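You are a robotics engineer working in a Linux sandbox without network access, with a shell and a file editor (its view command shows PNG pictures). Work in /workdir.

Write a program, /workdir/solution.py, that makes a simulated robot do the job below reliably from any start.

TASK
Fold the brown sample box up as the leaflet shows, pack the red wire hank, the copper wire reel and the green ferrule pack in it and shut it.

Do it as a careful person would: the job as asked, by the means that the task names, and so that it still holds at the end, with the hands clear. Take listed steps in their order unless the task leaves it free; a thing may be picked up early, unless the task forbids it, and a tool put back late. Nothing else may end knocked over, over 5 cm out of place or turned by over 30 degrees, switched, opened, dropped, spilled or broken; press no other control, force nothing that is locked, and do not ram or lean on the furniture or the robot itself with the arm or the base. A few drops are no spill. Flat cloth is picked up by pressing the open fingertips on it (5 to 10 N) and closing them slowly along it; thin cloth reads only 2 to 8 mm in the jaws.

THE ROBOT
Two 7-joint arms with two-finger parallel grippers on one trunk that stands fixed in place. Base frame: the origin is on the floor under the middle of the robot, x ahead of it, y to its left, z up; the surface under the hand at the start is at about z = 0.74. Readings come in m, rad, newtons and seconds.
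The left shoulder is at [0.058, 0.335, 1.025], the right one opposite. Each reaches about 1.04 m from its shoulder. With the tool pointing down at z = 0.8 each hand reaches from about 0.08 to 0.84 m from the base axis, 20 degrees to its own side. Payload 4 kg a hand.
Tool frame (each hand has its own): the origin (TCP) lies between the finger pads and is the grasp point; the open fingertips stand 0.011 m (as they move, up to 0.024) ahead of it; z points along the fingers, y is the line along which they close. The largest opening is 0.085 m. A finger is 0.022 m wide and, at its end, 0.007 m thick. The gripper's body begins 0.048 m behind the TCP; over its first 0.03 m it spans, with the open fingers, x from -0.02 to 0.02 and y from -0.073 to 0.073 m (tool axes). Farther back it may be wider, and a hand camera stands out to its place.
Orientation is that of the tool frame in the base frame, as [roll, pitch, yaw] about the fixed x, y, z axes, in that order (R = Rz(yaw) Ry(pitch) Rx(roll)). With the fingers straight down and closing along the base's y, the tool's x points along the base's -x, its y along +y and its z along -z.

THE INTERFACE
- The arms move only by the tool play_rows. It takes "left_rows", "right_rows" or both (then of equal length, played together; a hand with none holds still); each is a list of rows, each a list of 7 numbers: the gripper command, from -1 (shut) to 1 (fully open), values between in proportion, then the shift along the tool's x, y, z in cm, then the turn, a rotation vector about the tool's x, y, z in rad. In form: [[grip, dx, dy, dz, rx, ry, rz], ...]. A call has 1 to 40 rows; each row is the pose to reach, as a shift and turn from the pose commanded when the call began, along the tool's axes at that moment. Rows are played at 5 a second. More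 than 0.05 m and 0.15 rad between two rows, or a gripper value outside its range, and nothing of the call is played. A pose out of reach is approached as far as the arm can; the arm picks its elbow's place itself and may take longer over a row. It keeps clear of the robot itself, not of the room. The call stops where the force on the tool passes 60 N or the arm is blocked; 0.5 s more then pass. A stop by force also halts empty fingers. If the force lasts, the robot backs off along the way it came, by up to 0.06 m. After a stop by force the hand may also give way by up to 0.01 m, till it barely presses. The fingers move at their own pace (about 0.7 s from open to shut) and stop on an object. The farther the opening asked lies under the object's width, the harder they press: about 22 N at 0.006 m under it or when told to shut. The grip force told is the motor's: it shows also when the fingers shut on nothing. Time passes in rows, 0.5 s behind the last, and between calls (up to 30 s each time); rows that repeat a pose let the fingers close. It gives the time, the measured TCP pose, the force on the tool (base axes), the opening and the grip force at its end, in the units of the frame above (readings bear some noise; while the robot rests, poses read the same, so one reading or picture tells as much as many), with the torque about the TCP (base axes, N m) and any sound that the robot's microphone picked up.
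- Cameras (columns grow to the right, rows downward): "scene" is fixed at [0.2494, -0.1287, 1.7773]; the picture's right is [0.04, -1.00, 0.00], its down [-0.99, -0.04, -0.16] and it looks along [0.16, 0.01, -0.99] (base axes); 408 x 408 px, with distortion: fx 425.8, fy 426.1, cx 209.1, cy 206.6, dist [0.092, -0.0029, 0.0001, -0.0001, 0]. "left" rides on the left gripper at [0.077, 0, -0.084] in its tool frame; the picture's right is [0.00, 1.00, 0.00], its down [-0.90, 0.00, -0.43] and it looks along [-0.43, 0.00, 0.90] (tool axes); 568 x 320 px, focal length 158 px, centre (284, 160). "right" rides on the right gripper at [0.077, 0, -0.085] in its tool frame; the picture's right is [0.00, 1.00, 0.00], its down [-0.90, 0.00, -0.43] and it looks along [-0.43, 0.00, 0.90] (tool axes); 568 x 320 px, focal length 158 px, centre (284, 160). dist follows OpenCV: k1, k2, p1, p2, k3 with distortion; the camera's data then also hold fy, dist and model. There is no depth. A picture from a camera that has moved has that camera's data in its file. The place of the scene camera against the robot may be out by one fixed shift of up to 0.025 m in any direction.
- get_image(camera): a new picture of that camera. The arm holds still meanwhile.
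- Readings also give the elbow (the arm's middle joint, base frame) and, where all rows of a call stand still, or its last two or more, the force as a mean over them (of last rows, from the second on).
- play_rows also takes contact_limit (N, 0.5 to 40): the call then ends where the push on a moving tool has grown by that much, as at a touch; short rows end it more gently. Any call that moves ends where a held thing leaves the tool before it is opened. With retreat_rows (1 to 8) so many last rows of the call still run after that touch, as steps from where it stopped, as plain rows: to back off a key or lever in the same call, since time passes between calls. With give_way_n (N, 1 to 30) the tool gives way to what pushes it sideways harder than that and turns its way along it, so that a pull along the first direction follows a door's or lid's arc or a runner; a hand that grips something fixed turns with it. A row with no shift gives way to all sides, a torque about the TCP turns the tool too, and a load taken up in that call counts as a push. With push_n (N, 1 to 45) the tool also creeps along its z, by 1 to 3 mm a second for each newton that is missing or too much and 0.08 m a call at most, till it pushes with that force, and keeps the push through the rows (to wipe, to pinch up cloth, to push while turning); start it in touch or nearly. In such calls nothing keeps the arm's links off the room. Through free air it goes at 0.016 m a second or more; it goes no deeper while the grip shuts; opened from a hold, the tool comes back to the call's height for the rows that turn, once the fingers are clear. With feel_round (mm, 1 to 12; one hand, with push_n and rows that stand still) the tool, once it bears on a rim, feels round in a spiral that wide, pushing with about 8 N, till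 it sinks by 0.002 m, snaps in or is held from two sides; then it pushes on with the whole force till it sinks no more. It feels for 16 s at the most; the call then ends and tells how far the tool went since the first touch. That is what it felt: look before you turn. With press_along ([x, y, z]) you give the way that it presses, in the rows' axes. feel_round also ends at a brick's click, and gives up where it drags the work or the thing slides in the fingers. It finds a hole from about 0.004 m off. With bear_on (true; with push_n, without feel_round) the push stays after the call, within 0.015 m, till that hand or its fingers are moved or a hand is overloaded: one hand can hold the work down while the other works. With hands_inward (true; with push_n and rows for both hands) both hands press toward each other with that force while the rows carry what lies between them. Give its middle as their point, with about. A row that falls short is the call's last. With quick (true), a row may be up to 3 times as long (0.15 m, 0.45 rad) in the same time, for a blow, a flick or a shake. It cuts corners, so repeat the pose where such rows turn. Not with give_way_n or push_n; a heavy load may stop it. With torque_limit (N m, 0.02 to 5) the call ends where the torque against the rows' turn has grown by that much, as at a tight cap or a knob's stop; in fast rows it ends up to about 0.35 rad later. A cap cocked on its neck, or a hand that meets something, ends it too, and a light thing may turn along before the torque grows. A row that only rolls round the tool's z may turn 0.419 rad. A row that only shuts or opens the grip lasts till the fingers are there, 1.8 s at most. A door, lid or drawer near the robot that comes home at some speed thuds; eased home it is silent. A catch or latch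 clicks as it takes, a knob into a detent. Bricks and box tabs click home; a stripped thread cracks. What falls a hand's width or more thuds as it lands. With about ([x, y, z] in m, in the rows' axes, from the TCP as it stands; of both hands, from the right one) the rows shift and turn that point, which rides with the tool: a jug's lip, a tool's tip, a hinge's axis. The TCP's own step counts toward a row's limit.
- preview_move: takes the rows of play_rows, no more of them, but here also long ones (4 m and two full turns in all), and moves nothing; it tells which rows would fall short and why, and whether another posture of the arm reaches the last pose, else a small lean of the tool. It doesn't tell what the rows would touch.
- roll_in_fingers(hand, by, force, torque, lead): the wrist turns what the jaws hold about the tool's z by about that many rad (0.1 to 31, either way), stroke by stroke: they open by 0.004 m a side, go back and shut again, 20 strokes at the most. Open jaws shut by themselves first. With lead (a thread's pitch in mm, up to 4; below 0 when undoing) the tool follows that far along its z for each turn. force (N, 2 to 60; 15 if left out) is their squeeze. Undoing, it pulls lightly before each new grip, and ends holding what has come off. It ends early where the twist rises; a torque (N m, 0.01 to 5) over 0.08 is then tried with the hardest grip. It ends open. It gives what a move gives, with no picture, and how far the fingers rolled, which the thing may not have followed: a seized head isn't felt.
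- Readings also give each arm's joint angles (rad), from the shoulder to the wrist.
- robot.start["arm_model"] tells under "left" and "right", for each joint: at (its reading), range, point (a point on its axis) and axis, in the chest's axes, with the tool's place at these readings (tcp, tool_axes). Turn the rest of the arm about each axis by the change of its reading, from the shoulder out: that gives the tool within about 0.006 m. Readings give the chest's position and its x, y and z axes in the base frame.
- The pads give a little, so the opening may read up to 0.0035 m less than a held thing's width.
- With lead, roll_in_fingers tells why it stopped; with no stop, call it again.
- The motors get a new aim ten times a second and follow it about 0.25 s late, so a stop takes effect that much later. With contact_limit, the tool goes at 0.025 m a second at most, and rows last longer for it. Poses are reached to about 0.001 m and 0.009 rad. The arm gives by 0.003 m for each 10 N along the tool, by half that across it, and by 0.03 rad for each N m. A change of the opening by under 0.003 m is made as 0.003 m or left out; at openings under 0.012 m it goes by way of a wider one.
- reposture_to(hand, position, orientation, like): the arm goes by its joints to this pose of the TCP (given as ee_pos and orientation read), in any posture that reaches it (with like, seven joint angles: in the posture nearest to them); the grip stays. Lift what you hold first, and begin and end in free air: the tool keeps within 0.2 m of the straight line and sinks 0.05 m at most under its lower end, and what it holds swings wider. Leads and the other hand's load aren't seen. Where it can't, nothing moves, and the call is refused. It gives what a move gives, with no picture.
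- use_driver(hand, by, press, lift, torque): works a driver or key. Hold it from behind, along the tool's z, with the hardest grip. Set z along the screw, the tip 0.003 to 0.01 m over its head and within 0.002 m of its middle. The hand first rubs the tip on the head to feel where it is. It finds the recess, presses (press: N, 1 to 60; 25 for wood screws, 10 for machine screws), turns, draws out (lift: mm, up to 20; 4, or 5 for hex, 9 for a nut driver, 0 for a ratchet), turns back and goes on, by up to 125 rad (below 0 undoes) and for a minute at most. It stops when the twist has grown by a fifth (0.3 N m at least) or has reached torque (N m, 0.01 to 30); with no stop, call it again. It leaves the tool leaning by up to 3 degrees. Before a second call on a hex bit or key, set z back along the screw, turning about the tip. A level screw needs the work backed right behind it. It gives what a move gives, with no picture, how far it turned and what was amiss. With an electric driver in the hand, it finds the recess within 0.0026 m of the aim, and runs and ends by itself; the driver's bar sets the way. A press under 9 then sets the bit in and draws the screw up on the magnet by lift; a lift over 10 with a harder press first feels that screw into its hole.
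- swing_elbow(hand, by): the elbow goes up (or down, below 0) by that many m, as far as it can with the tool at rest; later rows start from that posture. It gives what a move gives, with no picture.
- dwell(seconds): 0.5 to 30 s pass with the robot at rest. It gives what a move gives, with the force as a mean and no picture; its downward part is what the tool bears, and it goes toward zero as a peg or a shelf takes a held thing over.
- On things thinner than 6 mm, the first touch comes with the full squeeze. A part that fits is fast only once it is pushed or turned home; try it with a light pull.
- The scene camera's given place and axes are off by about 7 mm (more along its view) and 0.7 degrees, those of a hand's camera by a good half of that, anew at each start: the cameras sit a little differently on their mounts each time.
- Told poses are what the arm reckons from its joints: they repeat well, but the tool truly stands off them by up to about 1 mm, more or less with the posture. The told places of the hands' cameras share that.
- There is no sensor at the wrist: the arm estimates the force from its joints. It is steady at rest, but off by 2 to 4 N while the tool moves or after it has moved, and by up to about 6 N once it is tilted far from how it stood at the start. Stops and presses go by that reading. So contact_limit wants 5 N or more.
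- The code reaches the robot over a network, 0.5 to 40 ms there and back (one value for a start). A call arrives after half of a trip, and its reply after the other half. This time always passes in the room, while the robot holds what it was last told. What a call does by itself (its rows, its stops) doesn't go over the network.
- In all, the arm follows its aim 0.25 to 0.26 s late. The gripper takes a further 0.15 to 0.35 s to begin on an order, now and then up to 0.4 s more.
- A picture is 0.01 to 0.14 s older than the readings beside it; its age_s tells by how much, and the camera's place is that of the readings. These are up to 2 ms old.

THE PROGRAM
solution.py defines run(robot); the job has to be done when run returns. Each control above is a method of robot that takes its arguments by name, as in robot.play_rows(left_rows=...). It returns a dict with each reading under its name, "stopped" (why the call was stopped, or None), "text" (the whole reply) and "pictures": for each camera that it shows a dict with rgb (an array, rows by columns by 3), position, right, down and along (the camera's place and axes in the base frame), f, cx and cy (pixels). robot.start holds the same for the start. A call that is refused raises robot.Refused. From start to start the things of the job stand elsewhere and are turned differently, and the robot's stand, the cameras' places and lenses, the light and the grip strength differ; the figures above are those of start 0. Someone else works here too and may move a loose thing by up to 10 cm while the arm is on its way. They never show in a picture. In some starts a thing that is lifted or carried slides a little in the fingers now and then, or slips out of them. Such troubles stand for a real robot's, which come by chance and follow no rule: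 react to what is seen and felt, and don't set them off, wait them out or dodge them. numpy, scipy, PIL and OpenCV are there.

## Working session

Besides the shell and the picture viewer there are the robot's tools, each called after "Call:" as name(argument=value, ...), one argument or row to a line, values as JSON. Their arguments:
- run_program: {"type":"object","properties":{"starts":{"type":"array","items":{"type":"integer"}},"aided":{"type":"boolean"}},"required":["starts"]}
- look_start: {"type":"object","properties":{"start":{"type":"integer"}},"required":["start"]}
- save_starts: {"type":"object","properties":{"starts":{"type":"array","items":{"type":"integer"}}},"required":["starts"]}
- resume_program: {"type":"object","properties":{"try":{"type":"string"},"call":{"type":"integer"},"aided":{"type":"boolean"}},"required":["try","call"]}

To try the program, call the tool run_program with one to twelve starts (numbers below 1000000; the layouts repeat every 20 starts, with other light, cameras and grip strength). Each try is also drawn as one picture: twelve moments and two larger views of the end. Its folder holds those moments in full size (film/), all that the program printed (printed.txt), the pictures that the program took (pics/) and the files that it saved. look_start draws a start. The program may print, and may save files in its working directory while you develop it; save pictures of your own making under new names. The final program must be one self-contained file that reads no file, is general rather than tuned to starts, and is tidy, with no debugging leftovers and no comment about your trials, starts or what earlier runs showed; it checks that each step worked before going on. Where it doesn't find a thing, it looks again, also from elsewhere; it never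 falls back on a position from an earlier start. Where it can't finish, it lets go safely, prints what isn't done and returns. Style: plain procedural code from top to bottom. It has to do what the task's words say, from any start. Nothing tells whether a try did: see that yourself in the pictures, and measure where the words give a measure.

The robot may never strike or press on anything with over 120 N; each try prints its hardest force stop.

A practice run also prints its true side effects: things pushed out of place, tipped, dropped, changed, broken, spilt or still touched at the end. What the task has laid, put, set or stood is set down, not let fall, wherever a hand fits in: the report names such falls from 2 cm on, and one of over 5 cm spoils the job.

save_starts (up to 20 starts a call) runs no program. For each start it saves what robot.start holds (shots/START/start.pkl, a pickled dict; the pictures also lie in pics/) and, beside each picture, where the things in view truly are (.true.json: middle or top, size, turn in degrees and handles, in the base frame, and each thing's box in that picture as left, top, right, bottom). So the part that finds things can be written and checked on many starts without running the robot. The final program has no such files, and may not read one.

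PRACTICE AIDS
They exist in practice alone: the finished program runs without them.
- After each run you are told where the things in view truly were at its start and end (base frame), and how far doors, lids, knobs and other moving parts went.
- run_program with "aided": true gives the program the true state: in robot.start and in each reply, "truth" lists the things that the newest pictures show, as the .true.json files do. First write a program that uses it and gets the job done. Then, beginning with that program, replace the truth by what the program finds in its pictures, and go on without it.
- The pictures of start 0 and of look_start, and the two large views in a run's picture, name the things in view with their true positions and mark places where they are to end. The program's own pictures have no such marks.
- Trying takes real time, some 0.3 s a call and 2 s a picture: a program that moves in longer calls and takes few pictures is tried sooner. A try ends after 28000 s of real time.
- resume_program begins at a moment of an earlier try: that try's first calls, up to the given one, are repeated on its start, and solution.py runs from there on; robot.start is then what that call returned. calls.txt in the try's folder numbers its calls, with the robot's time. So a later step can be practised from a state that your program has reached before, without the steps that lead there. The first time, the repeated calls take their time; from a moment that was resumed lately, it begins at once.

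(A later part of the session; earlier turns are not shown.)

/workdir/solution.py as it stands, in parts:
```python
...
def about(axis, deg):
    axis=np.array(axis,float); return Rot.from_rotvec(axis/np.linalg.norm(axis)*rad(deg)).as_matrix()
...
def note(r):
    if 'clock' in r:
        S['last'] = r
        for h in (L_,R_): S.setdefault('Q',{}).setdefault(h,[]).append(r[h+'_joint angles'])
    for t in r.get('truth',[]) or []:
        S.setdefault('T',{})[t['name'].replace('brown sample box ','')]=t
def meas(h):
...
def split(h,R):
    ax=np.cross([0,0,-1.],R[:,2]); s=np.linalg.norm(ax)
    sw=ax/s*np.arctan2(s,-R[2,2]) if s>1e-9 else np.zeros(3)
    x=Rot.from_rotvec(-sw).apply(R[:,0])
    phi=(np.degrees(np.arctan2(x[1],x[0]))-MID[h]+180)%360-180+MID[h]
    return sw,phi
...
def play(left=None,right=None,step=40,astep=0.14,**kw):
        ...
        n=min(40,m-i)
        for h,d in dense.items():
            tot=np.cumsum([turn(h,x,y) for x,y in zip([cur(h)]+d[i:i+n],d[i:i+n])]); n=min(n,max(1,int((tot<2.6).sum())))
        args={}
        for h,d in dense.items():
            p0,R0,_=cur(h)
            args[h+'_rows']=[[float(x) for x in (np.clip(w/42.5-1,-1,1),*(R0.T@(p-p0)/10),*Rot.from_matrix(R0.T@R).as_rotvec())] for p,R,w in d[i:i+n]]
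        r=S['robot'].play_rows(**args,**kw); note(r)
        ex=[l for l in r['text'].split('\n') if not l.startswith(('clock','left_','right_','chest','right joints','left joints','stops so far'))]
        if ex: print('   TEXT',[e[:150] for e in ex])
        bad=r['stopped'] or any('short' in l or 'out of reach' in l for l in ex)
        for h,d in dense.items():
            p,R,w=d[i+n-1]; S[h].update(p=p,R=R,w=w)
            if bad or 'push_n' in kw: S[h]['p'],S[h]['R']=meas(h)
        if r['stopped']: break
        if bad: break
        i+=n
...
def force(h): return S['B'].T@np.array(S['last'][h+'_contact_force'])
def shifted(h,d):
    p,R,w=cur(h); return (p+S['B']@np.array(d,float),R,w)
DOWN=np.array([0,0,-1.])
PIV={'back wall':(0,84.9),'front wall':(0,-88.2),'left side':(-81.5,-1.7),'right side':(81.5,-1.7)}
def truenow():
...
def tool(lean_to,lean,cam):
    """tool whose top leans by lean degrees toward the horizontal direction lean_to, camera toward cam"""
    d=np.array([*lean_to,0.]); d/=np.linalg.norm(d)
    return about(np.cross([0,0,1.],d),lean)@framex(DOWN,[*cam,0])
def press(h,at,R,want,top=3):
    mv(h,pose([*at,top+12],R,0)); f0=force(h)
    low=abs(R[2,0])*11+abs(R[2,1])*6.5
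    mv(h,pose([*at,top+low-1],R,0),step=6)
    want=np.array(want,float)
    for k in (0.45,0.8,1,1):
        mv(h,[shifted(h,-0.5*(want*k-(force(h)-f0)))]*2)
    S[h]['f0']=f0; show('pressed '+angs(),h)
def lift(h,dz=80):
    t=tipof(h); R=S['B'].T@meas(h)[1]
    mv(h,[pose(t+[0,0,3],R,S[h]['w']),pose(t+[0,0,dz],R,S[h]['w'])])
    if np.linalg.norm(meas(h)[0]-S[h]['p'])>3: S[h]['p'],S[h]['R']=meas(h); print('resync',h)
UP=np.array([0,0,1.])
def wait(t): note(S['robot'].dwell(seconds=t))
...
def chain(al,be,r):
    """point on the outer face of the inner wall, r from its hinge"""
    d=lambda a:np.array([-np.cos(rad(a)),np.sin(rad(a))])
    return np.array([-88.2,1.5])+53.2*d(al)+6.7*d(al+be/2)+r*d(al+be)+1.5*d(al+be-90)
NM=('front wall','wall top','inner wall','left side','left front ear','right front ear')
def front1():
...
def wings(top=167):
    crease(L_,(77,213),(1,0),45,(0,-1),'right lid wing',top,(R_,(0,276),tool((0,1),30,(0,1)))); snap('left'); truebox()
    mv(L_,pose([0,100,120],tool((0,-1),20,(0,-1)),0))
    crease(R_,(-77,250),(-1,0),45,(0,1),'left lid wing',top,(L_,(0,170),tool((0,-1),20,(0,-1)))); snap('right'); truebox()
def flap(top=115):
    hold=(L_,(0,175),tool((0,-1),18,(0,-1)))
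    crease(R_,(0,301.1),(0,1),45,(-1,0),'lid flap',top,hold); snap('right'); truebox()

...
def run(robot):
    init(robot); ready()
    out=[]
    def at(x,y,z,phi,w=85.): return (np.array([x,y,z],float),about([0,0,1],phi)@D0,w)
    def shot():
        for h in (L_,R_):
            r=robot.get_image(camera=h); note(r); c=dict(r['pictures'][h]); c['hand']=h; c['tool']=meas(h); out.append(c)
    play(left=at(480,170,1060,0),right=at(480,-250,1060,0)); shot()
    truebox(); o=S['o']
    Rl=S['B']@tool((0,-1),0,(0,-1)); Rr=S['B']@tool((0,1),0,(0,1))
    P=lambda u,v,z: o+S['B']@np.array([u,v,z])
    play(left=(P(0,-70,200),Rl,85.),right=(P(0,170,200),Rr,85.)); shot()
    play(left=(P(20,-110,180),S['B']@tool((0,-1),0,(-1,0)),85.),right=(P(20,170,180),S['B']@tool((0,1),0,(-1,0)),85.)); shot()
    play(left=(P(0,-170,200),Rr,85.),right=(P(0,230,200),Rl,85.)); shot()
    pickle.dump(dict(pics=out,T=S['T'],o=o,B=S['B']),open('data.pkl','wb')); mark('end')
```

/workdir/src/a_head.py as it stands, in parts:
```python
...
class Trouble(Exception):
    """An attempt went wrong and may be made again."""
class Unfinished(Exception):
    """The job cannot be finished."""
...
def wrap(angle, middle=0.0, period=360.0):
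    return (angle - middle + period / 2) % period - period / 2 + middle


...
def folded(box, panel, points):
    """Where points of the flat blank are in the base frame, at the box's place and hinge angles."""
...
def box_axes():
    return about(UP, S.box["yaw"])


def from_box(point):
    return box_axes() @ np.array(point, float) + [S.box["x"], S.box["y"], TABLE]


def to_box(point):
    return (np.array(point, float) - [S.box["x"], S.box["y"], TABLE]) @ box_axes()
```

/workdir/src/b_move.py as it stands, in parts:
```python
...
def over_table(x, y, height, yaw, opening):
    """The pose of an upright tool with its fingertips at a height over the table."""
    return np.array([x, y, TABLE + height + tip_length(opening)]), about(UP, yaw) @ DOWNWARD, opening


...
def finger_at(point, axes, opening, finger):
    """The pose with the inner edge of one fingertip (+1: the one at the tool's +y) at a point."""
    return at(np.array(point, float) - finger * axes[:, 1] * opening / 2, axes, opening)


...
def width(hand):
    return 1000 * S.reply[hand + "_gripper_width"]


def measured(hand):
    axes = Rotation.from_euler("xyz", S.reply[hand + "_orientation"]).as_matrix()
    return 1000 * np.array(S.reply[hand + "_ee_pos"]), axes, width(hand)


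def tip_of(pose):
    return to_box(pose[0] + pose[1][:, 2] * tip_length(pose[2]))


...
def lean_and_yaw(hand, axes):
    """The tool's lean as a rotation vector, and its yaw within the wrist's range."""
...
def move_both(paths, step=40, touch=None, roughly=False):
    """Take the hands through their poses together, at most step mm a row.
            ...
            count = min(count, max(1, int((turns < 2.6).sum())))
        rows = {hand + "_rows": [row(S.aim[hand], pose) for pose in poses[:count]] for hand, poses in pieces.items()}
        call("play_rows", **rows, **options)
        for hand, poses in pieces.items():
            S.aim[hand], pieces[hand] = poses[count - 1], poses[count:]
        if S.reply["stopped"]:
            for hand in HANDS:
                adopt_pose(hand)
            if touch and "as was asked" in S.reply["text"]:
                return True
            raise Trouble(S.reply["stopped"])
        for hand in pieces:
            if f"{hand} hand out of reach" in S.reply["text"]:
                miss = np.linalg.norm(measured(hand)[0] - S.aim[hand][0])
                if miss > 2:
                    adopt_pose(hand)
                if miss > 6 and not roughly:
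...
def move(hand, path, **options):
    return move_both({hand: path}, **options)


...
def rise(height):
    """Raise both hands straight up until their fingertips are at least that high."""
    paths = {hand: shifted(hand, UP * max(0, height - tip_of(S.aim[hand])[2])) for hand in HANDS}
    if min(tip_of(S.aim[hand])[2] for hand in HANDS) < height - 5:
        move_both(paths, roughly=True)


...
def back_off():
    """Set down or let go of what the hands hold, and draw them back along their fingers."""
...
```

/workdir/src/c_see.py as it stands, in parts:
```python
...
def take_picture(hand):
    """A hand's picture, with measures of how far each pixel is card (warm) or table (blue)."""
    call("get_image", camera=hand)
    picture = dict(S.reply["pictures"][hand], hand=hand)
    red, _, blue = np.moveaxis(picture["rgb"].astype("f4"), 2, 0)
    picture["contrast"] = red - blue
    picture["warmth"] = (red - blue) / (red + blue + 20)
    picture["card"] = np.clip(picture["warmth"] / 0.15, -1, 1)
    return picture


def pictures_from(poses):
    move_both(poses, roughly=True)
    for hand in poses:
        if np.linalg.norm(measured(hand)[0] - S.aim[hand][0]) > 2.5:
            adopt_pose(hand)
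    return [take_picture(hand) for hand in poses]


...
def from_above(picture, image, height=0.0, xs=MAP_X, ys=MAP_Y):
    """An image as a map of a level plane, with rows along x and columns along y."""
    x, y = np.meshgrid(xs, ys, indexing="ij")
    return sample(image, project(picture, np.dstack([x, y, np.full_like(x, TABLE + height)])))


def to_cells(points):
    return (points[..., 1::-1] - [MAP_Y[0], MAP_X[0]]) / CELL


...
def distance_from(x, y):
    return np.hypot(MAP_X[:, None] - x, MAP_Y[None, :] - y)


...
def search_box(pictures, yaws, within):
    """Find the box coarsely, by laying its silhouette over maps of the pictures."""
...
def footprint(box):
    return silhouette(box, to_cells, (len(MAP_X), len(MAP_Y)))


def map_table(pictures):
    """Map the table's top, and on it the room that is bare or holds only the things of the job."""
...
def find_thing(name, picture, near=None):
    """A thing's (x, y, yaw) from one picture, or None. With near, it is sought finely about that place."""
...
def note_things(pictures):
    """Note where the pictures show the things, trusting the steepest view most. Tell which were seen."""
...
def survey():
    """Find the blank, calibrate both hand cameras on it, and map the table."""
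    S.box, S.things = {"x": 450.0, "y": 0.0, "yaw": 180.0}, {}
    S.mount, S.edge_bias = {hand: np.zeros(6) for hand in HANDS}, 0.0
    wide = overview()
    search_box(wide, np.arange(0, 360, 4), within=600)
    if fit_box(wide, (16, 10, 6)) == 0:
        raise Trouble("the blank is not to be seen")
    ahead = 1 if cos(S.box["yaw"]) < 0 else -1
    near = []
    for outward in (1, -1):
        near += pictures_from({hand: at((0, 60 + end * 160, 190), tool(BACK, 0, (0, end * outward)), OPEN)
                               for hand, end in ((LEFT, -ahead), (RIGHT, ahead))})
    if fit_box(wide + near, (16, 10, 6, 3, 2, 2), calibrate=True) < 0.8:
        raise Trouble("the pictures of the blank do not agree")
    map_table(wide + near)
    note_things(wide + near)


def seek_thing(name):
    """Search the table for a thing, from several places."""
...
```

```bash
cd /workdir/src
python3 - <<'E'
s=open('c_see.py').read()
a=s.index('    ahead = 1 if'); b=s.index('    if fit_box(wide + near')
s=s[:a]+'''    x, y, _ = from_box((0, 60, 0))
    near = []
    for yaw in (90, -90):
        near += pictures_from({hand: over_table(np.clip(x, 400, 540), y + side * 160, 190, side * yaw, OPEN)
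                               for hand, side in ((LEFT, 1), (RIGHT, -1))})
'''+s[b:]
open('c_see.py','w').write(s)
E
cat > d_carry.py <<'E'
# ---------------------------------------------------------------- carrying the things

def hand_for(*places):
    """The hand that reaches all these places most easily; the left one where it can."""
    def strain(hand):
        distances = [np.hypot(*np.subtract(place[:2], SHOULDER[hand])) for place in places]
        return max(270 - min(distances), max(distances) - 740, 0)

    return min(HANDS, key=strain)


def clear_height():
    """The height at which fingertips, or a thing held between them, pass over the box's walls."""
    return 72 if ("side", 1) in S.box else 34


def make_way_for(hand):
    """Send the other hand up and to its own side."""
    other, side = (RIGHT, -1) if hand == LEFT else (LEFT, 1)
    rise(290 if "back" in S.box else 150)
    move(other, over_table(400, side * 420, 290, 0, OPEN), roughly=True)


def grasp_yaw(name, hand, yaw):
    return 0.0 if name == REEL else wrap(yaw, MIDDLE_YAW[hand], 180)


def close_look(name, hand):
    """Hover over a thing until the hand stands right above it, and give its place."""
    for _ in range(4):
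        x, y, yaw = S.things[name]
        picture, = pictures_from({hand: over_table(x, y, 115, grasp_yaw(name, hand, yaw), OPEN)})
        place = find_thing(name, picture, near=(x, y))
        if place is None:
            del S.things[name]
            raise Trouble(f"the {name} is not where it was")
        S.things[name] = place
        if np.hypot(place[0] - x, place[1] - y) < 10 and abs(wrap(place[2] - yaw, 0, 180)) < 12:
            return place
    raise Trouble(f"the place of the {name} stays unclear")


def pick_up(name, hand):
    x, y, yaw = close_look(name, hand)
    yaw, breadth = grasp_yaw(name, hand, yaw), SIZE[name][1]
    inside = np.abs(to_box((x, y, 0))[:2]).max() < 82
    floor, opening = (CARD, breadth + 12) if inside else (0, breadth + 20)
    move(hand, [over_table(x, y, height, yaw, opening) for height in (clear_height(), 32)])
    if move(hand, over_table(x, y, floor + 4, yaw, opening), step=5, touch=9) and tip(hand)[2] > floor + 9:
        raise Trouble(f"a finger came down on something beside the {name}")
    position, axes, _ = over_table(x, y, floor + 3, yaw, breadth)
    move(hand, [(position, axes, 0)] * 4)
    if not 12 < width(hand) < breadth + 8:
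        raise Trouble(f"the {name} is not in the fingers")
    return floor


def carry(name, x, y, yaw=None):
    """Pick a thing up and set it down at a place; without a yaw it stays turned as it is."""
    if name not in S.things:
        seek_thing(name)
    hand = hand_for(S.things[name], (x, y))
    make_way_for(hand)
    floor = pick_up(name, hand)
    start, axes, held = measured(hand)
    old_yaw = lean_and_yaw(hand, axes)[1]
    yaw = old_yaw if yaw is None else wrap(yaw, MIDDLE_YAW[hand], 180)

    def holding(place, height, turned):
        return (*over_table(*place, 3 + height, turned, held)[:2], 0)

    def go(path, **options):
        touched = move(hand, path, **options)
        if width(hand) < held - 8:
            del S.things[name]
            raise Trouble(f"the {name} slipped out of the fingers")
        return touched

    route = np.linspace(start[:2], (x, y), 21)
    by_box = [ndimage.map_coordinates(distance_to(footprint(S.box)), to_cells(place)[::-1, None], order=1)[0]
              < RADIUS[name] + 25 for place in route]
    heights = np.where(ndimage.binary_dilation(by_box), clear_height(), 34)
    go([holding(start[:2], floor + 8, old_yaw), holding(start[:2], heights[0], old_yaw)], step=12)
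    go([holding(place, height, turned) for place, height, turned
        in zip(route, heights, np.linspace(old_yaw, yaw, len(route)))], step=20)
    go(holding((x, y), 27, yaw), step=12)
    go(holding((x, y), -4, yaw), step=4, touch=6)
    position, axes, _ = measured(hand)
    S.things[name] = (x, y, yaw)
    move(hand, [(position, axes, held + 11)] * 4)
    move(hand, [(position + UP * z, axes, held + 11) for z in (30, 110)], step=15)


# ---------------------------------------------------------------- a place to work

def distance_to(mask):
    return ndimage.distance_transform_edt(mask == 0) * CELL


def choose_workplace():
    """A place for the blank, lid to the right, that both hands reach and that has room on either side."""
    def place(x):
        return {"x": x, "y": -65 + 1.5 * max(0, 430 - x), "yaw": 180.0}

    def merit(x):
        strip = S.room[:, (MAP_Y > place(x)["y"] - 320) & (MAP_Y < place(x)["y"] + 160)]
        blocked = MAP_X[~strip.all(axis=1)] - x
        spare = min(np.min(-blocked[blocked <= 0], initial=300) - 150, np.min(blocked[blocked > 0], initial=300) - 165)
        return min(spare, 20) - 0.1 * abs(x - 430)

    S.workplace = place(max(np.arange(360.0, 580, 4), key=merit))


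def way_to_workplace():
    """The box's places on its way to the workplace."""
    turn = wrap(S.workplace["yaw"] - S.box["yaw"])
    way = np.array([S.workplace["x"] - S.box["x"], S.workplace["y"] - S.box["y"], turn])
    count = int(max(np.hypot(*way[:2]) / 10, abs(turn) / 3)) + 1
    start = np.array([S.box["x"], S.box["y"], S.box["yaw"]])
    return [dict(zip(("x", "y", "yaw"), start + way * t)) for t in np.linspace(0, 1, count + 1)]


def off_workplace():
    off = np.hypot(S.workplace["x"] - S.box["x"], S.workplace["y"] - S.box["y"])
    return off > 20 or abs(wrap(S.workplace["yaw"] - S.box["yaw"])) > 6


def clear_way():
    """Set aside any thing that lies where the box will be slid or folded."""
    gap = distance_to(sum(footprint(place) for place in way_to_workplace()))
    for name in SIZE:
        if name not in S.things:
            continue
        x, y, _ = S.things[name]
        if gap.flat[np.argmin(distance_from(x, y))] > RADIUS[name] + 25:
            continue
        spare = np.minimum(gap - 45, distance_to(~S.room) - 25)
        for other, place in S.things.items():
            if other != name:
                spare = np.minimum(spare, distance_from(*place[:2]) - RADIUS[other] - 30)
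        reach = distance_from(*SHOULDER[LEFT])
        spare = np.minimum(spare - RADIUS[name], np.minimum(reach - 300, 690 - reach))
        i, j = np.unravel_index(np.argmax(50 * np.minimum(spare, 0) - distance_from(x, y)), spare.shape)
        carry(name, MAP_X[i], MAP_Y[j])
        return True
    return False


def slide_box():
    """Slide the box toward the workplace under one fingertip of each hand."""
    turn = wrap(S.workplace["yaw"] - S.box["yaw"])
    way = way_to_workplace()
    way = way[:int(len(way) * 45 / max(abs(turn), 45)) + 1]
    line = about(UP, wrap(S.workplace["yaw"] - way[-1]["yaw"]))[:2, 1]
    spots = {LEFT: -(45 if "front" in S.box else 110) * line, RIGHT: 102 * line}
    axes = {LEFT: tool(-line, 10, -line), RIGHT: tool(line, 10, line)}

    def poses(heights):
        return {hand: at((*spots[hand], height), axes[hand]) for hand, height in zip(HANDS, heights)}

    move_both(poses((120, 120)))
    move_both(poses((12, 12)), step=25)
    unloaded, depths = np.array([force(hand)[2] for hand in HANDS]), np.ones(2)
    for _ in range(3):
        move_both({hand: [pose] * 2 for hand, pose in poses(depths).items()}, step=6)
        depths -= 0.4 * (12 - ([force(hand)[2] for hand in HANDS] - unloaded))
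    paths = {hand: [] for hand in HANDS}
    for place in way[1:]:
        S.box.update(place)
        for hand, pose in poses(depths).items():
            paths[hand].append(pose)
    move_both(paths)
    move_both(poses((10, 10)), step=6)


def prepare():
    """Do one thing that is needed before folding can go on. Tell whether there was any."""
    if "back" in S.box:
        return False
    if clear_way():
        return True
    if off_workplace():
        slide_box()
        return True
    return False


E
cat > e_fold.py <<'E'
# ---------------------------------------------------------------- folding

SPRING_BACK = 65


def flap_finger(hinge, out, camera_toward):
    """Poses of an open hand whose outer finger is at r outward of a hinge and z above the table."""
    axes = tool(out, 4, camera_toward)
    finger = np.sign(axes[:2, 1] @ out)
    return lambda r, z: finger_at((*(hinge + np.multiply(out, r)), z), axes, 60, finger)


def pry_up(hand, finger, out, length, holder, pushes):
    """Raise a flat flap by friction on its edge while the other hand holds the blank down."""
    other, spot, axes = holder
    out = np.array([*out, 0.0])
    move(hand, finger(length + 7, 8), step=25)
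    move(hand, finger(length + 7, -5), step=2, touch=6)
    table = tip(hand)[2] - 30 * sin(4)
    if table > 2.8:
        raise Trouble("the finger came down on something beside the flap")
    low = table - 1.5

    def swung(angle, depth):
        r = length - depth
        return finger(r * cos(angle), low * max(0, 1 - angle / 20) + 2 * min(1, angle / 10) + r * sin(angle))

    for push in pushes:
        press(other, spot, axes, 33)
        move(hand, finger(length + 2, low))
        move_both({other: [shifted(other, out * k) for k in (2, 4, 5)],
                   hand: [finger(length - 7 * k / 3, low) for k in (1, 2, 3, 3)]})
        depth = np.clip(7 * push / max(force(hand) @ out, 6), 7, push)
        move_both({other: [shifted(other, out * 2)] * 2, hand: [finger(length - depth, low)] * 2})
        move(hand, [swung(angle, depth) for angle in (1.5, 3, 5, 7.5, 10, 13, *range(16, 61, 4))])
        caught = np.linalg.norm(tip(hand) - tip_of(S.aim[hand])) > 3
        if caught:
            move(hand, [swung(angle, depth) for angle in (53, 46, 38, 31, 24)])
        move(hand, [finger(length + 7, 22), finger(length + 7, 3)], step=6)
        if caught:
            return
        lift(other, 20)
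    raise Trouble("the flap's edge slips off the finger")


def crease(name, hand, hinge, out, length, camera_toward, holder, overbend):
    """Bend a flap far over and hold it there, so that it springs back to the angle wanted."""
    other, spot, axes = holder
    finger, angle = flap_finger(hinge, out, camera_toward), S.box.get(name, 0)
    outside = length * cos(angle) + 7
    move_both({other: at((*spot, 90), axes), hand: finger(outside, 90)})
    S.box[name] = angle
    if angle < 15:
        pry_up(hand, finger, out, length, holder, (15, 18, 12, 16))
    else:
        press(other, spot, axes, 25)
        move(hand, finger(outside, max(3, length * sin(angle) - 16)), step=15)

    def behind(angle):
        r, drop = (length - 2, 14) if angle < 86 else (length - 15, 0)
        return finger(r * cos(angle) + 1.5 * sin(angle), 1.5 + r * sin(angle) - 1.5 * cos(angle) - drop)

    move(hand, [behind(a) for a in np.linspace(max(30, angle), overbend, 20)])
    S.box[name] = overbend - SPRING_BACK - 10
    wait(8)
    move(hand, [behind(a) for a in np.linspace(overbend, 70, 9)[1:]] + [finger(0.4 * length, 110)])
    lift(other, 80)


def fold_side(s):
    crease(("side", s), RIGHT, (s * 81.5, 25), (s, 0), 53.2, BACK, (LEFT, (0, -35), tool(FRONT, 30, FRONT)), 169 - 2 * s)


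def fold_wing(s):
    if s > 0 and S.box["x"] < 460:
        crease(("wing", s), LEFT, (77, 213), (1, 0), 45, FRONT, (RIGHT, (0, 276), tool(BACK, 30, BACK)), 167)
    else:
        crease(("wing", s), RIGHT, (s * 77, 250), (s, 0), 45, BACK, (LEFT, (0, 170), tool(FRONT, 20, FRONT)), 167)


def fold_flap():
    crease("flap", RIGHT, (0, 301.1), BACK, 45, FAR, (LEFT, (0, 175), tool(FRONT, 18, FRONT)), 130)


def fold_ear(s, e):
    """One hand pinches the side wall upright while the other sweeps its ear inward."""
    hand, other, end = (LEFT, RIGHT, -84.9) if e < 0 else (RIGHT, LEFT, 81.5)

    def finger(inward, beyond, z=20):
        return at((s * (81.5 - inward), end + e * beyond, z), tool((0, e), 0, (0, e)))

    def behind(angle):
        return finger(44 * sin(angle) - 1.5 * cos(angle) - 6.5 * np.clip(4 * cos(angle), -1, 1),
                      44 * cos(angle) + 1.5 * sin(angle) + 11 * np.clip(angle / 25, -1, 1))

    def pinch(z, opening):
        return at((s * 81.5, -e * (30 + 0.27 * (z - 28)), z), tool((0, -e), 15, (0, -e)), opening)

    move_both({hand: finger(-48, 14, 100), other: pinch(100, 36)})
    move_both({hand: finger(-48, 14), other: pinch(28, 36)}, step=20)
    move(other, [pinch(28, 0)] * 4)
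    if not 1.5 < width(other) < 6 or np.linalg.norm(tip(other) - tip_of(S.aim[other])) > 6:
        raise Trouble("the side wall is not between the fingers")
    move(hand, [behind(angle) for angle in np.linspace(-50, 152, 20)[1:]])
    S.box["ear", s, e] = 92
    wait(8)
    move(hand, [behind(angle) for angle in np.linspace(152, 75, 8)[1:]])
    move(other, [pinch(28, 36)] * 3)
    move_both({hand: shifted(hand, 80 * UP), other: pinch(100, 36)})


def front_finger(v, z, lean=0):
    """The left hand, shut, with the edge of its fingertips that faces the lid at (0, v, z)."""
    axes = tool(FRONT, lean, FRONT)
    return at((0, v, z) + 11 * axes[:, 0], axes)


def behind_front(r, angle, lean):
    return front_finger(-88.2 - r * cos(angle), 1.5 + r * sin(angle), lean)


def inner_finger(v, z, lean=6):
    """The left hand, shut, with the edge of its fingertips that faces the front wall at (0, v, z)."""
    axes = tool(BACK, lean, FRONT)
    return at((0, v, z) - 11 * axes[:, 0], axes)


def on_inner_wall(angle):
    """The left fingertips on the inner wall, when it is bent by an angle from the upright front wall."""
    v = -88.2 + 6.7 * sin(angle / 2) + 41 * sin(angle) + 1.5 * sin(angle - 90)
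    z = 54.7 + 6.7 * cos(angle / 2) + 41 * cos(angle) + 1.5 * cos(angle - 90)
    return inner_finger(v, z, np.interp(angle, (105, 160), (0, 6)))


def raise_front_wall(holder):
    """Get a finger under the inner wall and crease the front wall with it."""
    if "front" not in S.box or S.box["front"] + S.box["top"] + S.box["inner"] < 15:
        finger = flap_finger((0, -145), FRONT, FAR)
        move_both({RIGHT: at((*holder[1], 90), holder[2]), LEFT: finger(61.3, 90)})
        pry_up(LEFT, finger, FRONT, 54.3, holder, (12, 16, 12, 18))
        move(LEFT, finger(125, 70))
    else:
        move_both({RIGHT: at((*holder[1], 90), holder[2]), LEFT: front_finger(-210, 130, 20)})
        press(*holder, 33)
    S.box.update(front=49, top=3, inner=21)
    move(LEFT, [front_finger(-210, z, 20) for z in (70, 70, 10)])
    swing = ((102, 4.5, 20), (98, 11, 24), (94, 20, 28), (88, 34, 28), (88, 50, 20), (88, 70, 8), (89, 90, 0), (90, 104, 0))
    move(LEFT, [behind_front(*place) for place in swing], step=12)
    wait(5)
    move(LEFT, [behind_front(92, 80, 5), behind_front(100, 50, 20), front_finger(-195, 40, 25)])


def roll_inner_wall(creased):
    """Stand the front wall up against the ears and smooth the inner wall over them, down into the box."""
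    move(LEFT, front_finger(-185, 14, 25))
    swing = ((60, 15, 25), (44, 30, 25), (42, 55, 20), (42, 75, 12), (42, 88, 6))
    move(LEFT, [behind_front(*place) for place in swing], step=12)
    if creased:
        corner = [(-89.7, 52), (-86, 57), (-78, 58.5), (-70, 57)]
    else:
        move(LEFT, [front_finger(-89.7, 60, 2), front_finger(-89, 70)], step=8)
        corner = [(-88.2 + 17 * sin(angle), 55 + 17 * cos(angle)) for angle in (20, 40, 60, 80)]
    unloaded = force(LEFT)[2]
    move(LEFT, [front_finger(*place) for place in corner + [(-70, 55)] * 2], step=3)
    for _ in range(3):
        missing = 14 - (force(LEFT)[2] - unloaded)
        if missing > 2:
            move(LEFT, [shifted(LEFT, -0.5 * missing * UP)] * 2, step=3)
    move(LEFT, [front_finger(-68, 57), front_finger(-55, 57), front_finger(-35, 55), on_inner_wall(115)], step=6)
    move(LEFT, [on_inner_wall(angle) for angle in (120, 130, 140, 150, 158)], step=10)


def push_inner_wall():
    """Push the inner wall's foot to the front wall, while the right hand takes up the push."""
    move(LEFT, [inner_finger(-64, 10), inner_finger(-65, 8)], step=4)
    S.box.update(front=90, top=86, inner=93)
    unloaded, start, braced = force(LEFT)[1], tip(LEFT)[1], 0
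    for _ in range(11):
        before = tip(LEFT)[1]
        brace = np.clip((max(force(LEFT)[1] - unloaded, 0) + 5) / 1.7 - braced, 0, 4)
        braced += brace
        move_both({LEFT: [shifted(LEFT, (0, -2.5 * k, 0.5 * k)) for k in (1, 2, 2)],
                   RIGHT: [shifted(RIGHT, (0, brace * k / 2, 0)) for k in (1, 2, 2)]})
        if force(LEFT)[1] - unloaded > 31 or (start - tip(LEFT)[1] > 14 and before - tip(LEFT)[1] < 1.5):
            break
    end, axes = tip(LEFT), tool(BACK, 6, FRONT)
    move_both({LEFT: at(end + (0, 2, -3), axes), RIGHT: shifted(RIGHT, (0, -braced, 0))}, step=2)
    move(LEFT, [at(end + away, axes) for away in ((0, 15, 0), (0, 20, 20), (0, 20, 65))], step=15)


def seat_tabs():
    """Press on the wall's top, so that the tabs go home in the floor's slots."""
    axes = tool(FRONT, 0, FRONT)
    move(LEFT, [at((0, -77, z), axes) for z in (75, 62)], step=15)
    move(LEFT, [at((0, -77, 46), axes)] * 2, step=2)
    move(LEFT, at((0, -77, 110), axes), step=15)


def fold_front():
    holder = (RIGHT, (0, 42), tool(BACK, 20, BACK))
    standing, bend = S.box.get("front", 0), S.box.get("top", 0) + S.box.get("inner", 0)
    if standing < 30:
        raise_front_wall(holder)
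    else:
        ready = front_finger(-195, 130, 25) if bend < 135 else inner_finger(-35, 110)
        move_both({RIGHT: at((*holder[1], 110), holder[2]), LEFT: ready})
        press(*holder, 33)
        move(LEFT, front_finger(-195, 40, 25) if bend < 135 else inner_finger(-35, 12), step=20)
    if bend < 135 or standing < 30:
        S.clicks = 0
        roll_inner_wall(creased=bend > 60)
    push_inner_wall()
    seat_tabs()
    lift(RIGHT, 120)


def on_lid(back, lid, r):
    """The point of the lid's middle line that is r from its hinge."""
    return np.array([0, 84.9 + 52.9 * cos(back) + r * cos(back + lid), 1.5 + 52.9 * sin(back) + r * sin(back + lid)])


def fold_back():
    """Pinch the flap and swing the lid up with it, to crease the back wall."""
    def pinch(back, slope, opening, r=16):
        place = on_lid(back, 0, 163.3) + r * np.array([0, cos(slope), sin(slope)])
        return at(place, tool(BACK, 90 - slope, FAR), opening)

    holder, flap = tool(FRONT, 28, FRONT), S.box["flap"]
    move_both({LEFT: at((0, 0, 100), holder), RIGHT: pinch(0, flap, 34, 100)})
    press(LEFT, (0, 0), holder, 15)
    move(RIGHT, [pinch(0, flap, 34, 50), pinch(0, flap, 34)], step=15)
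    move(RIGHT, [pinch(0, flap, 0)] * 4)
    if not 1.5 < width(RIGHT) < 6:
        raise Trouble("the flap is not between the fingers")
    move(RIGHT, [pinch(back, np.interp(back, (0, 90), (flap, 121.5)), 0) for back in np.linspace(0, 90, 25)[1:]])
    S.box.update(back=36, lid=2, flap=62)
    wait(7)
    move(RIGHT, [pinch(back, 99 + back / 4, 0) for back in np.linspace(90, 48, 10)[1:]])
    move(RIGHT, [pinch(48, 111, 40)] * 3 + [pinch(48, 111, 40, 100)])
    lift(LEFT, 120)


# ---------------------------------------------------------------- packing and shutting

def pack(name):
    carry(name, *from_box((*BERTH[name], 0))[:2], yaw=S.box["yaw"])


def packed(name):
    """Whether a thing lies in the box, clear of where the lid's wings and flap come down."""
    if name not in S.things:
        return False
    x, y, yaw = S.things[name]
    u, v, _ = to_box((x, y, 0))
    half, turn = np.array(SIZE[name][:2]) / 2, 0 if name == REEL else yaw - S.box["yaw"]
    along_u, along_v = np.abs([[cos(turn), sin(turn)], [sin(turn), cos(turn)]]) @ half
    return abs(u) + along_u < 71 and v - along_v > -60 and v + along_v < 78


def behind_lid(back, lid):
    """The right hand's leading finger on the outside of the lid; the hand opens as the lid goes over."""
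    stages = (0, 10, 20, 30, 40, 50)
    r = np.interp(lid, stages, (148, 140, 130, 115, 95, 76))
    lean = np.interp(lid, stages, (45, 42, 40, 40, 40, 40))
    opening = np.interp(lid, stages, (0, 30, 60, OPEN, OPEN, OPEN))
    axes, slope = tool(BACK, lean, FAR), back + lid
    off = 1.5 + 6.5 * max(0, sin(180 - slope - lean))
    place = on_lid(back, lid, r) + off * np.array([0, sin(slope), -cos(slope)])
    return finger_at(place, axes, opening, -np.sign(axes[1, 1]))


def astride(ajar, behind=88.5):
    """The right hand with one finger behind the back wall and the other on the lid, which is ajar by an angle."""
    place = np.array([0, behind, 44])
    below_lid = 1.5 - (place - on_lid(90, 0, 0)) @ (0, sin(ajar), cos(ajar))
    axes = tool(BACK, ajar + np.degrees(np.arcsin(below_lid / OPEN)), FAR)
    return finger_at(place, axes, OPEN, np.sign(axes[1, 1]))


def lid_ajar():
    return 180 - S.box["back"] - S.box["lid"]


def swing_lid_over():
    """Push the lid up and over from behind, while the left hand holds the box by its front wall."""
    holder, under = tool(FRONT, 40, FRONT), behind_lid(22, 0)
    outside = (under[0] + box_axes() @ (0, 112 * cos(22), 112 * sin(22)), *under[1:])
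    move_both({LEFT: at((0, -77, 130), holder), RIGHT: (outside[0] + 140 * UP, *under[1:])})
    move(RIGHT, outside)
    press(LEFT, (0, -76.6), holder, 15, height=57)
    move(RIGHT, under)
    move(RIGHT, [behind_lid(back, 0) for back in range(30, 91, 10)]
         + [behind_lid(90, lid) for lid in (10, 20, 30, 30, 40, 50)], step=20)
    move(RIGHT, [astride(38, 93), astride(38)], step=6)
    move(LEFT, [at(tip(LEFT) + 3 * UP, holder), front_finger(-104, 72, 36), front_finger(-104, 44, 33)], step=15)


def shut_lid():
    """Bring the lid down, tuck its flap in behind the front wall, and press it home."""
    if lid_ajar() > 50:
        swing_lid_over()
    else:
        above = astride(45, 105)
        move_both({LEFT: front_finger(-115, 130, 33), RIGHT: (above[0] + 90 * UP, *above[1:])})
        move_both({LEFT: front_finger(-115, 44, 33), RIGHT: [above, astride(38, 93), astride(38)]}, step=12)
    S.box.update(back=88, lid=92, flap=88)
    move(LEFT, front_finger(-90, 44, 33), step=15)
    move(RIGHT, [astride(ajar) for ajar in (33, 28, 24, 21)], step=6)
    move(LEFT, [front_finger(-108, 50, 28), front_finger(-110, 72, 15)], step=15)
    move(LEFT, [front_finger(v, z, 15) for v, z in ((-95, 70), (-85, 66), (-74, 65))], step=5)
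    unloaded = force(RIGHT)[2]
    move(RIGHT, [astride(ajar) for ajar in (16, 12, 9, 7)], step=3)
    move(LEFT, [front_finger(-85, 66, 15), front_finger(-110, 80, 15)], step=6)
    for ajar in (3, 0):
        move(RIGHT, astride(ajar), step=3)
        if force(RIGHT)[2] - unloaded > 12:
            raise Trouble("the lid does not go down freely")
    axes = tool(FRONT, 0, FRONT)
    move(LEFT, [front_finger(-105, 100, 15), at((0, -79, 100), axes)])
    press(LEFT, (0, -79), axes, 12, height=56)
    wait(5)
    lift(RIGHT, 130)
    lift(LEFT, 100)
    wait(3)


E
cat > f_run.py <<'E'
# ---------------------------------------------------------------- the job

def attempt(action, *arguments):
    """Do something; if it goes wrong, say so and draw back. Tell whether it went through."""
    try:
        action(*arguments)
        return True
    except Trouble as trouble:
        print(f"Trying again: {trouble}")
        back_off()
        return False


def achieve(goal, action, hinges, done):
    """Act and look, until the box shows that the goal is reached."""
    tries = 0
    for _ in range(TRIES + 12):
        try:
            if not prepare():
                tries += 1
                action()
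        except Trouble as trouble:
            print(f"Trying again: {trouble}")
            back_off()
        if not any(attempt(look_at_box, hinges if tries else ()) for _ in range(2)):
            break
        if tries and done():
            return
        if tries == TRIES:
            break
    raise Unfinished(goal)


def stands(hinge, least, most):
    return least <= S.box.get(hinge, 0) <= most


def get_bearings():
    if not any(attempt(take_posture) and attempt(survey) for _ in range(TRIES)):
        raise Unfinished("finding the blank")
    for name in SIZE:
        if name not in S.things:
            attempt(seek_thing, name)
    choose_workplace()


def fold_sides():
    for s in (1, -1):
        hinges = [{("side", s): range(0, 130, 5)}] + [{("ear", s, e): range(-50, 11, 10)} for e in (1, -1)]
        achieve("raising the side walls", lambda: fold_side(s), hinges, lambda: stands(("side", s), 80, 105))


def fold_ears():
    for e, s in itertools.product((1, -1), repeat=2):
        hinges = [{("ear", s, e): range(-50, 100, 10)}]
        achieve("turning the ears in", lambda: fold_ear(s, e), hinges, lambda: stands(("ear", s, e), 70, 120))


def fold_front_wall():
    hinges = [{"front": range(0, 91, 10), "top": (3, 30, 55, 86), "inner": (0, 20, 40, 65, 93)}]
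    achieve("locking the front wall", fold_front, hinges, lambda: stands("front", 82, 98) and S.clicks >= 2)


def fold_lid():
    for s in (1, -1):
        achieve("creasing the lid's wings", lambda: fold_wing(s), [{("wing", s): range(0, 130, 5)}],
                lambda: stands(("wing", s), 86, 125))
    achieve("creasing the lid's flap", fold_flap, [{"flap": range(0, 120, 5)}], lambda: stands("flap", 60, 110))


def fold_back_wall():
    hinges = [{"back": range(0, 70, 5), "flap": range(40, 91, 10)}]
    achieve("raising the back wall", fold_back, hinges, lambda: stands("back", 27, 95))


def pack_things():
    for name in SIZE:
        achieve(f"packing the {name}", lambda: pack(name), [], lambda: packed(name))


def shut_box():
    hinges = [{"back": range(30, 91, 10), "lid": range(0, 101, 10), "flap": (60, 88)}]
    achieve("shutting the lid", shut_lid, hinges, lambda: stands("back", 80, 98) and abs(lid_ajar()) < 6)


def run(robot):
    S.robot, S.reply, S.clicks = robot, robot.start, 0
    S.box = {"x": 0.0, "y": 0.0, "yaw": 0.0}
    S.aim = {hand: (*measured(hand)[:2], OPEN) for hand in HANDS}
    try:
        get_bearings()
        fold_sides()
        fold_ears()
        fold_front_wall()
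        fold_lid()
        fold_back_wall()
        pack_things()
        shut_box()
        print("The box is folded, packed and shut.")
    except Unfinished as goal:
        print(f"Not done: {goal}, and the steps after it.")
        attempt(rise, 200)
E
cat > ../dev/wrap.py <<'E'
# ======== dev wrapper
import pickle, time, builtins
np.set_printoptions(suppress=True, linewidth=200, precision=1)
D = SimpleNamespace(T={}, pics=[], n=0, looks=[], hard=0)
NAMES = {'front wall':'front','wall top':'top','inner wall':'inner','back wall':'back','lid':'lid','lid flap':'flap',
  'right side':('side',1),'left side':('side',-1),'right lid wing':('wing',1),'left lid wing':('wing',-1),
  'right front ear':('ear',1,-1),'left front ear':('ear',-1,-1),'right back ear':('ear',1,1),'left back ear':('ear',-1,1)}
def nm(k): return k if isinstance(k,str) else k[0][0]+''.join('+' if x>0 else '-' for x in k[1:])
def log(*a):
    with open('log.txt','a') as f: f.write(' '.join(str(x) for x in a)+'\n')
def vlog(*a):
    with open('verbose.txt','a') as f: f.write(' '.join(str(x) for x in a)+'\n')
def print(*a): log('PRINT',D.n,*a); vlog('PRINT',*a); builtins.print(*a)
PIV={'back wall':(0,84.9),'front wall':(0,-88.2),'left side':(-81.5,-1.7),'right side':(81.5,-1.7)}
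def truepose(T):
    A=[];B=[]
    if 'inside' in T: A.append((0,0)); B.append(T['inside']['top'][:2])
    if 'brown sample box' in T: A.append((0,-1.7)); B.append(T['brown sample box']['centre'][:2])
    for k,p in PIV.items():
        if k in T: A.append(p); B.append(T[k]['pivot'][:2])
    if len(A)<4: return None
    A=np.array(A,float);B=np.array(B)*1000; a0,b0=A.mean(0),B.mean(0); H=(A-a0).T@(B-b0)
    a=np.degrees(np.arctan2(H[0,1]-H[1,0],H[0,0]+H[1,1])); return np.r_[b0-about(UP,a)[:2,:2]@a0,a]
_call=call
def call(control,**kw):
    _call(control,**kw); D.n+=1; r=S.reply
    T={t['name'].replace('brown sample box ',''):t for t in r.get('truth') or []}; D.T.update(T); D.now=T
    ex=[l[:110] for l in r['text'].split('\n') if l.strip() and not l.startswith(('clock','left_','right_','chest','right joints','left joints','stops so far'))]
    import sys
    f=sys._getframe(1); st=[]
    while f and len(st)<2:
        if f.f_code.co_name not in('move','move_both','call','go','w','<lambda>','wait'): st.append(f'{f.f_code.co_name}:{f.f_lineno}')
        f=f.f_back
    hs=[h for h in HANDS if h+'_rows' in kw]
    vlog(D.n,r.get('clock'),'<'.join(st),*[f'{h[0]} {tip(h)} F{force(h)} w{width(h):.1f}' for h in hs],
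         ' '.join(f"{nm(NAMES[k])}={t['now']:.0f}" for k,t in T.items() if k in NAMES and 'now' in t and abs(t['now']-getattr(D,'last',{}).get(k,0))>1.5),*ex)
    D.last={**getattr(D,'last',{}),**{k:t['now'] for k,t in T.items() if 'now' in t and abs(t['now']-getattr(D,'last',{}).get(k,0))>1.5}}
    for l in ex:
        if 'as was asked' not in l and control!='get_image': log('   TEXT',D.n,st[0],l)
_take=take_picture
def take_picture(hand):
    p=_take(hand); D.pics.append({k:v for k,v in p.items() if k not in('contrast','warmth','card')}); D.pics[-1]['truth']=D.now; D.pics[-1]['n']=D.n; return p
_fit=fit_box
def fit_box(*a,**k):
    q=_fit(*a,**k); D.q.append(round(float(q),2)); return q
def report(tag):
    t=truepose(D.T); s=f"{tag} n={D.n} q={D.q} box {np.array([S.box[k] for k in ('x','y','yaw')])}"
    if t is not None:
        s+=f" err {np.array([S.box['x']-t[0],S.box['y']-t[1],wrap(S.box['yaw']-t[2])])} "
    tr={NAMES[k]:v['now'] for k,v in D.T.items() if k in NAMES and 'now' in v}
    old=getattr(D,'shown',{})
    for k in PANELS:
        e,t=S.box.get(k,0),tr.get(k,np.nan)
        if abs(e-old.get(k,(0,0))[0])>2.5 or abs(t-old.get(k,(0,0))[1])>2.5: s+=f' {nm(k)}={e:.0f}/{t:.0f}'; old[k]=(e,t)
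    D.shown=old
    for k,p in S.things.items():
        if k in D.T:
            e=np.array(p[:2])-np.array(D.T[k]['centre'][:2])*1000
            if np.hypot(*e)>5: s+=f' {k[:3]}err{e.round()}'
    log(s+(' missing '+str([k[:3] for k in SIZE if k not in S.things]) if len(S.things)<3 else ''))
def wrapped(f,tag):
    def w(*a,**k):
        D.q=[]; before=dict(S.box); n0=len(D.pics); t0=time.process_time()
        try: return f(*a,**k)
        finally:
            D.looks.append(dict(tag=tag,before=before,after=dict(S.box),args=a,pics=(n0,len(D.pics)),T=dict(D.T),mount=S.mount,bias=S.edge_bias,room=getattr(S,'room',None)))
            report(f'{tag}({time.process_time()-t0:.0f}s)')
    return w
look_at_box=wrapped(look_at_box,'look'); survey=wrapped(survey,'survey')
_close=close_look
def close_look(name,hand):
    p=_close(name,hand); t=D.T.get(name)
    log('  close',name[:3],hand,np.array(p),t and (np.array(p[:2])-np.array(t['centre'][:2])*1000,round(wrap(p[2]-t['yaw'],0,180)))); return p
_carry=carry
def carry(name,x,y,yaw=None):
    _carry(name,x,y,yaw); t=D.T.get(name)
    log('  carried',name[:3],(round(x),round(y)),t and (np.array(t['centre'])*1000-(x,y,740),t['yaw']))
def stage(f):
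    def w(*a):
        if RESUME and not getattr(D,'go',0):
            if f.__name__!=RESUME[0]: return
            D.go=1; import base64,zlib; S.__dict__.update(pickle.loads(zlib.decompress(base64.b64decode(RESUME[1])))); D.n=RESUME[2]
        if STOP==f.__name__: raise Unfinished('dev stop')
        log('=====',f.__name__,'call',D.n,'t',S.reply.get('clock')); vlog('=====',f.__name__)
        pickle.dump((D.n,{k:v for k,v in S.__dict__.items() if k not in('robot','reply')}),open(f'state_{f.__name__}.pkl','wb'))
        return f(*a)
    return w
for k in ('get_bearings','fold_sides','fold_ears','fold_front_wall','fold_lid','fold_back_wall','pack_things','shut_box'): globals()[k]=stage(globals()[k])
_run=run
def run(robot):
    try:
        if 'clock' not in robot.start: robot.start=robot.dwell(seconds=0.5)
        _run(robot)
    finally:
        pickle.dump(dict(pics=D.pics,looks=D.looks),open('data.pkl','wb'))
        log('END',D.n,S.reply.get('clock'),{nm(NAMES[k]):t['now'] for k,t in D.T.items() if k in NAMES and 'now' in t})
        for k in SIZE:
            if k in D.T: log('   ',k[:3],to_box(np.array(D.T[k]['centre'])*1000))
E
cat > ../mk <<'E'
#!/usr/bin/env python3
# mk [final] [stop=stage] [from=run:stage] [x=extra]
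import sys,glob,pickle,zlib,base64
a=dict((x.split('=')+[1])[:2] for x in sys.argv[1:])
s=''.join(open(f).read() for f in sorted(glob.glob('/workdir/src/*.py')))
if 'final' not in a:
    R=None
    if 'from' in a:
        r,st=a['from'].split(':'); d=glob.glob('/workdir/runs/'+(r.replace('_','_start') if '_' in r else r+'*'))[0]
        n,S=pickle.load(open(f'{d}/state_{st}.pkl','rb')); R=(st,base64.b64encode(zlib.compress(pickle.dumps(S))).decode(),n); print('resume',d,'call',n)
    s+=f"\nRESUME={R!r}\nSTOP={a.get('stop')!r}\n"+open('/workdir/dev/wrap.py').read()
    if 'x' in a: s+=open(f"/workdir/dev/{a['x']}.py").read()
open('/workdir/solution.py','w').write(s); compile(s,'solution.py','exec')
E
cd ..; ./mk final; python3 -m pyflakes solution.py 2>&1 | head; wc -l solution.py
cat > t4.py <<'E'
import pickle,time,numpy as np,cv2
exec(open('solution.py').read())
np.set_printoptions(suppress=True,precision=1,linewidth=200)
def prep(p):
    r,_,b=np.moveaxis(p['rgb'].astype('f4'),2,0); p['contrast']=r-b; p['warmth']=(r-b)/(r+b+20); p['card']=np.clip(p['warmth']/0.15,-1,1); return p
ims=[]
for st in (0,5,7,14):
    D=pickle.load(open(f'runs/040_start{st}/data.pkl','rb')); pics=[prep(c) for c in D['pics']]
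    t=np.array([D['o'][0],D['o'][1],np.degrees(np.arctan2(D['B'][1,0],D['B'][0,0]))])
    S.box, S.things = {"x": 450.0, "y": 0.0, "yaw": 180.0}, {}
    S.mount, S.edge_bias = {hand: np.zeros(6) for hand in HANDS}, 0.0
    e=lambda:np.array([S.box['x']-t[0],S.box['y']-t[1],wrap(S.box['yaw']-t[2])])
    t0=time.time(); search_box(pics[:2],np.arange(0,360,4),600); print(st,e(),time.time()-t0)
    print(fit_box(pics[:2],(16,10,6)),e(),time.time()-t0)
    print(fit_box(pics[:4]+pics[6:],(16,10,6,3,2,2),calibrate=True),e(),time.time()-t0)
    map_table(pics); print(note_things(pics),time.time()-t0); choose_workplace(); print(S.workplace)
    for k,p in S.things.items(): print('  ',k,np.array(p[:2])-np.array(D['T'][k]['centre'][:2])*1000,wrap(p[2]-D['T'][k]['yaw'],0,180))
    im=from_above(pics[0],pics[0]['rgb'])//2+from_above(pics[1],pics[1]['rgb'])//2; im[~S.room]//=3; ims.append(im[::-1,::-1,::-1])
cv2.imwrite('v.png',cv2.resize(np.vstack([np.hstack(ims[:2]),np.hstack(ims[2:])]),None,fx=1.6,fy=1.6))
E
python3 t4.py
```

```text
python3.13: No module named pyflakes
1286 solution.py
0 [ 0.9 -5.4 -1.8] 2.4049367904663086
0.8101071975497703 [-1.2 -3.2  0.1] 2.4973580837249756
0.9913482335976929 [ 0.4 -0.6  0.1] 3.9459874629974365
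{'red wire hank', 'copper wire reel', 'green ferrule pack'} 5.896347284317017
{'x': np.float64(428.0), 'y': np.float64(-62.0), 'yaw': 180.0}
   red wire hank [ 2.5 -1.8] -0.09385871887207031
   copper wire reel [1.1 0.3] 59.0
   green ferrule pack [ 0.9 -0.1] -1.0168933868408203
5 [-6.4 -8.5 -1. ] 1.666757345199585
0.5057471264367817 [-7.1 -3.4 -0. ] 1.7716169357299805
0.9960563380281691 [ 0.1 -0.3  0.1] 3.322173595428467
{'red wire hank', 'copper wire reel', 'green ferrule pack'} 5.048859596252441
{'x': np.float64(432.0), 'y': -65.0, 'yaw': 180.0}
   red wire hank [ 1.3 -0.7] -0.19858932495117188
   copper wire reel [-0.2  0.2] -59.0
   green ferrule pack [ 0. -0.] -0.4349498748779297
7 [1.4 4.  0.6] 1.9949843883514404
0.3616298811544992 [-0.6  2.6 -0.2] 2.0863893032073975
0.9975409836065574 [ 0.2 -0.8  0. ] 3.5373618602752686
{'red wire hank', 'copper wire reel', 'green ferrule pack'} 5.265540838241577
{'x': np.float64(532.0), 'y': -65.0, 'yaw': 180.0}
   red wire hank [-0.3 -3.5] -2.0546045303344727
   copper wire reel [ 0.9 -0.4] 61.0
   green ferrule pack [ 1.3 -0.8] -0.0362396240234375
14 [ 4.7  5.7 -1.4] 2.009536027908325
0.8179012345679012 [ 1.   4.1 -0.1] 2.0948808193206787
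0.9592822636300897 [ 0.3 -0.3 -0.1] 3.499007225036621
{'red wire hank', 'copper wire reel', 'green ferrule pack'} 5.243714094161987
{'x': np.float64(420.0), 'y': np.float64(-50.0), 'yaw': 180.0}
   red wire hank [-0.4 -0.2] -0.6992416381835938
   copper wire reel [-0.1 -0. ] 45.0
   green ferrule pack [ 0.3 -0.9] -1.5650520324707031
```

View /workdir/v.png

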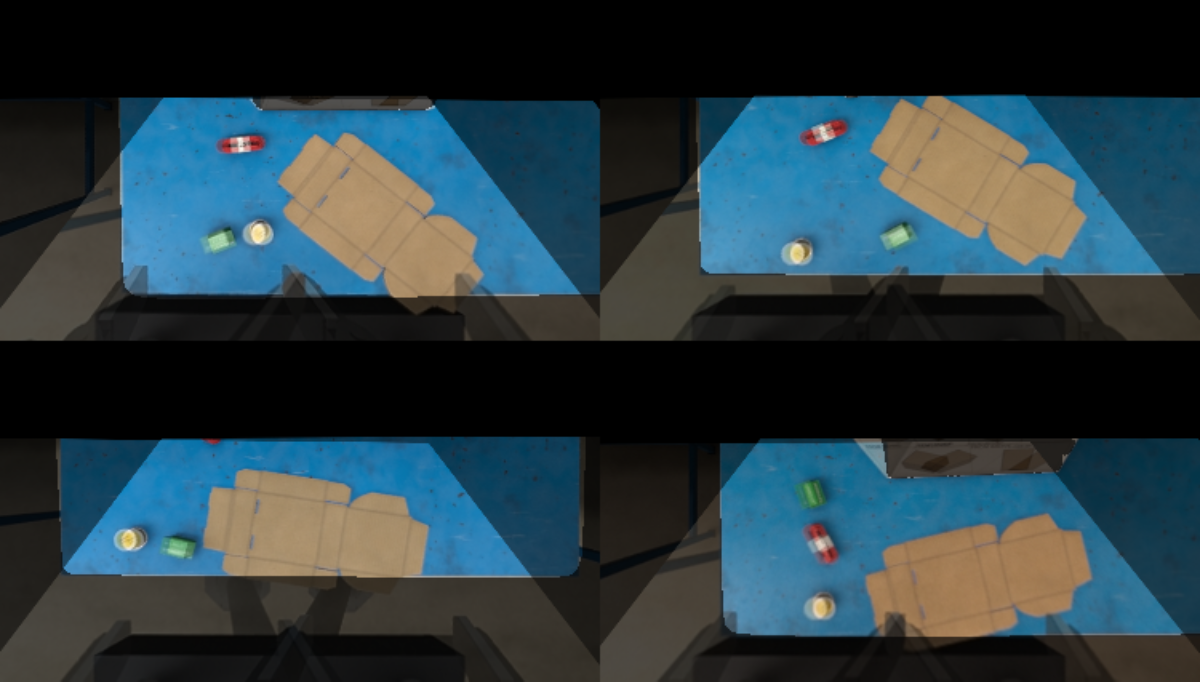

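```bash
cd /workdir; wc -l src/*; ./mk; cat > lg <<'E'
#!/bin/bash
# lg [run prefix]
p=${1:-$(ls /workdir/runs | tail -1 | cut -c1-3)}
for d in /workdir/runs/${p/_/_start}*; do echo $d; sed 's/  */ /g' $d/log.txt | cut -c1-${2:-220}; grep -A12 Traceback $d/printed.txt; done
E
```

```text
  153 src/a_head.py
  210 src/b_move.py
  308 src/c_see.py
  187 src/d_carry.py
  326 src/e_fold.py
  102 src/f_run.py
 1286 total
```

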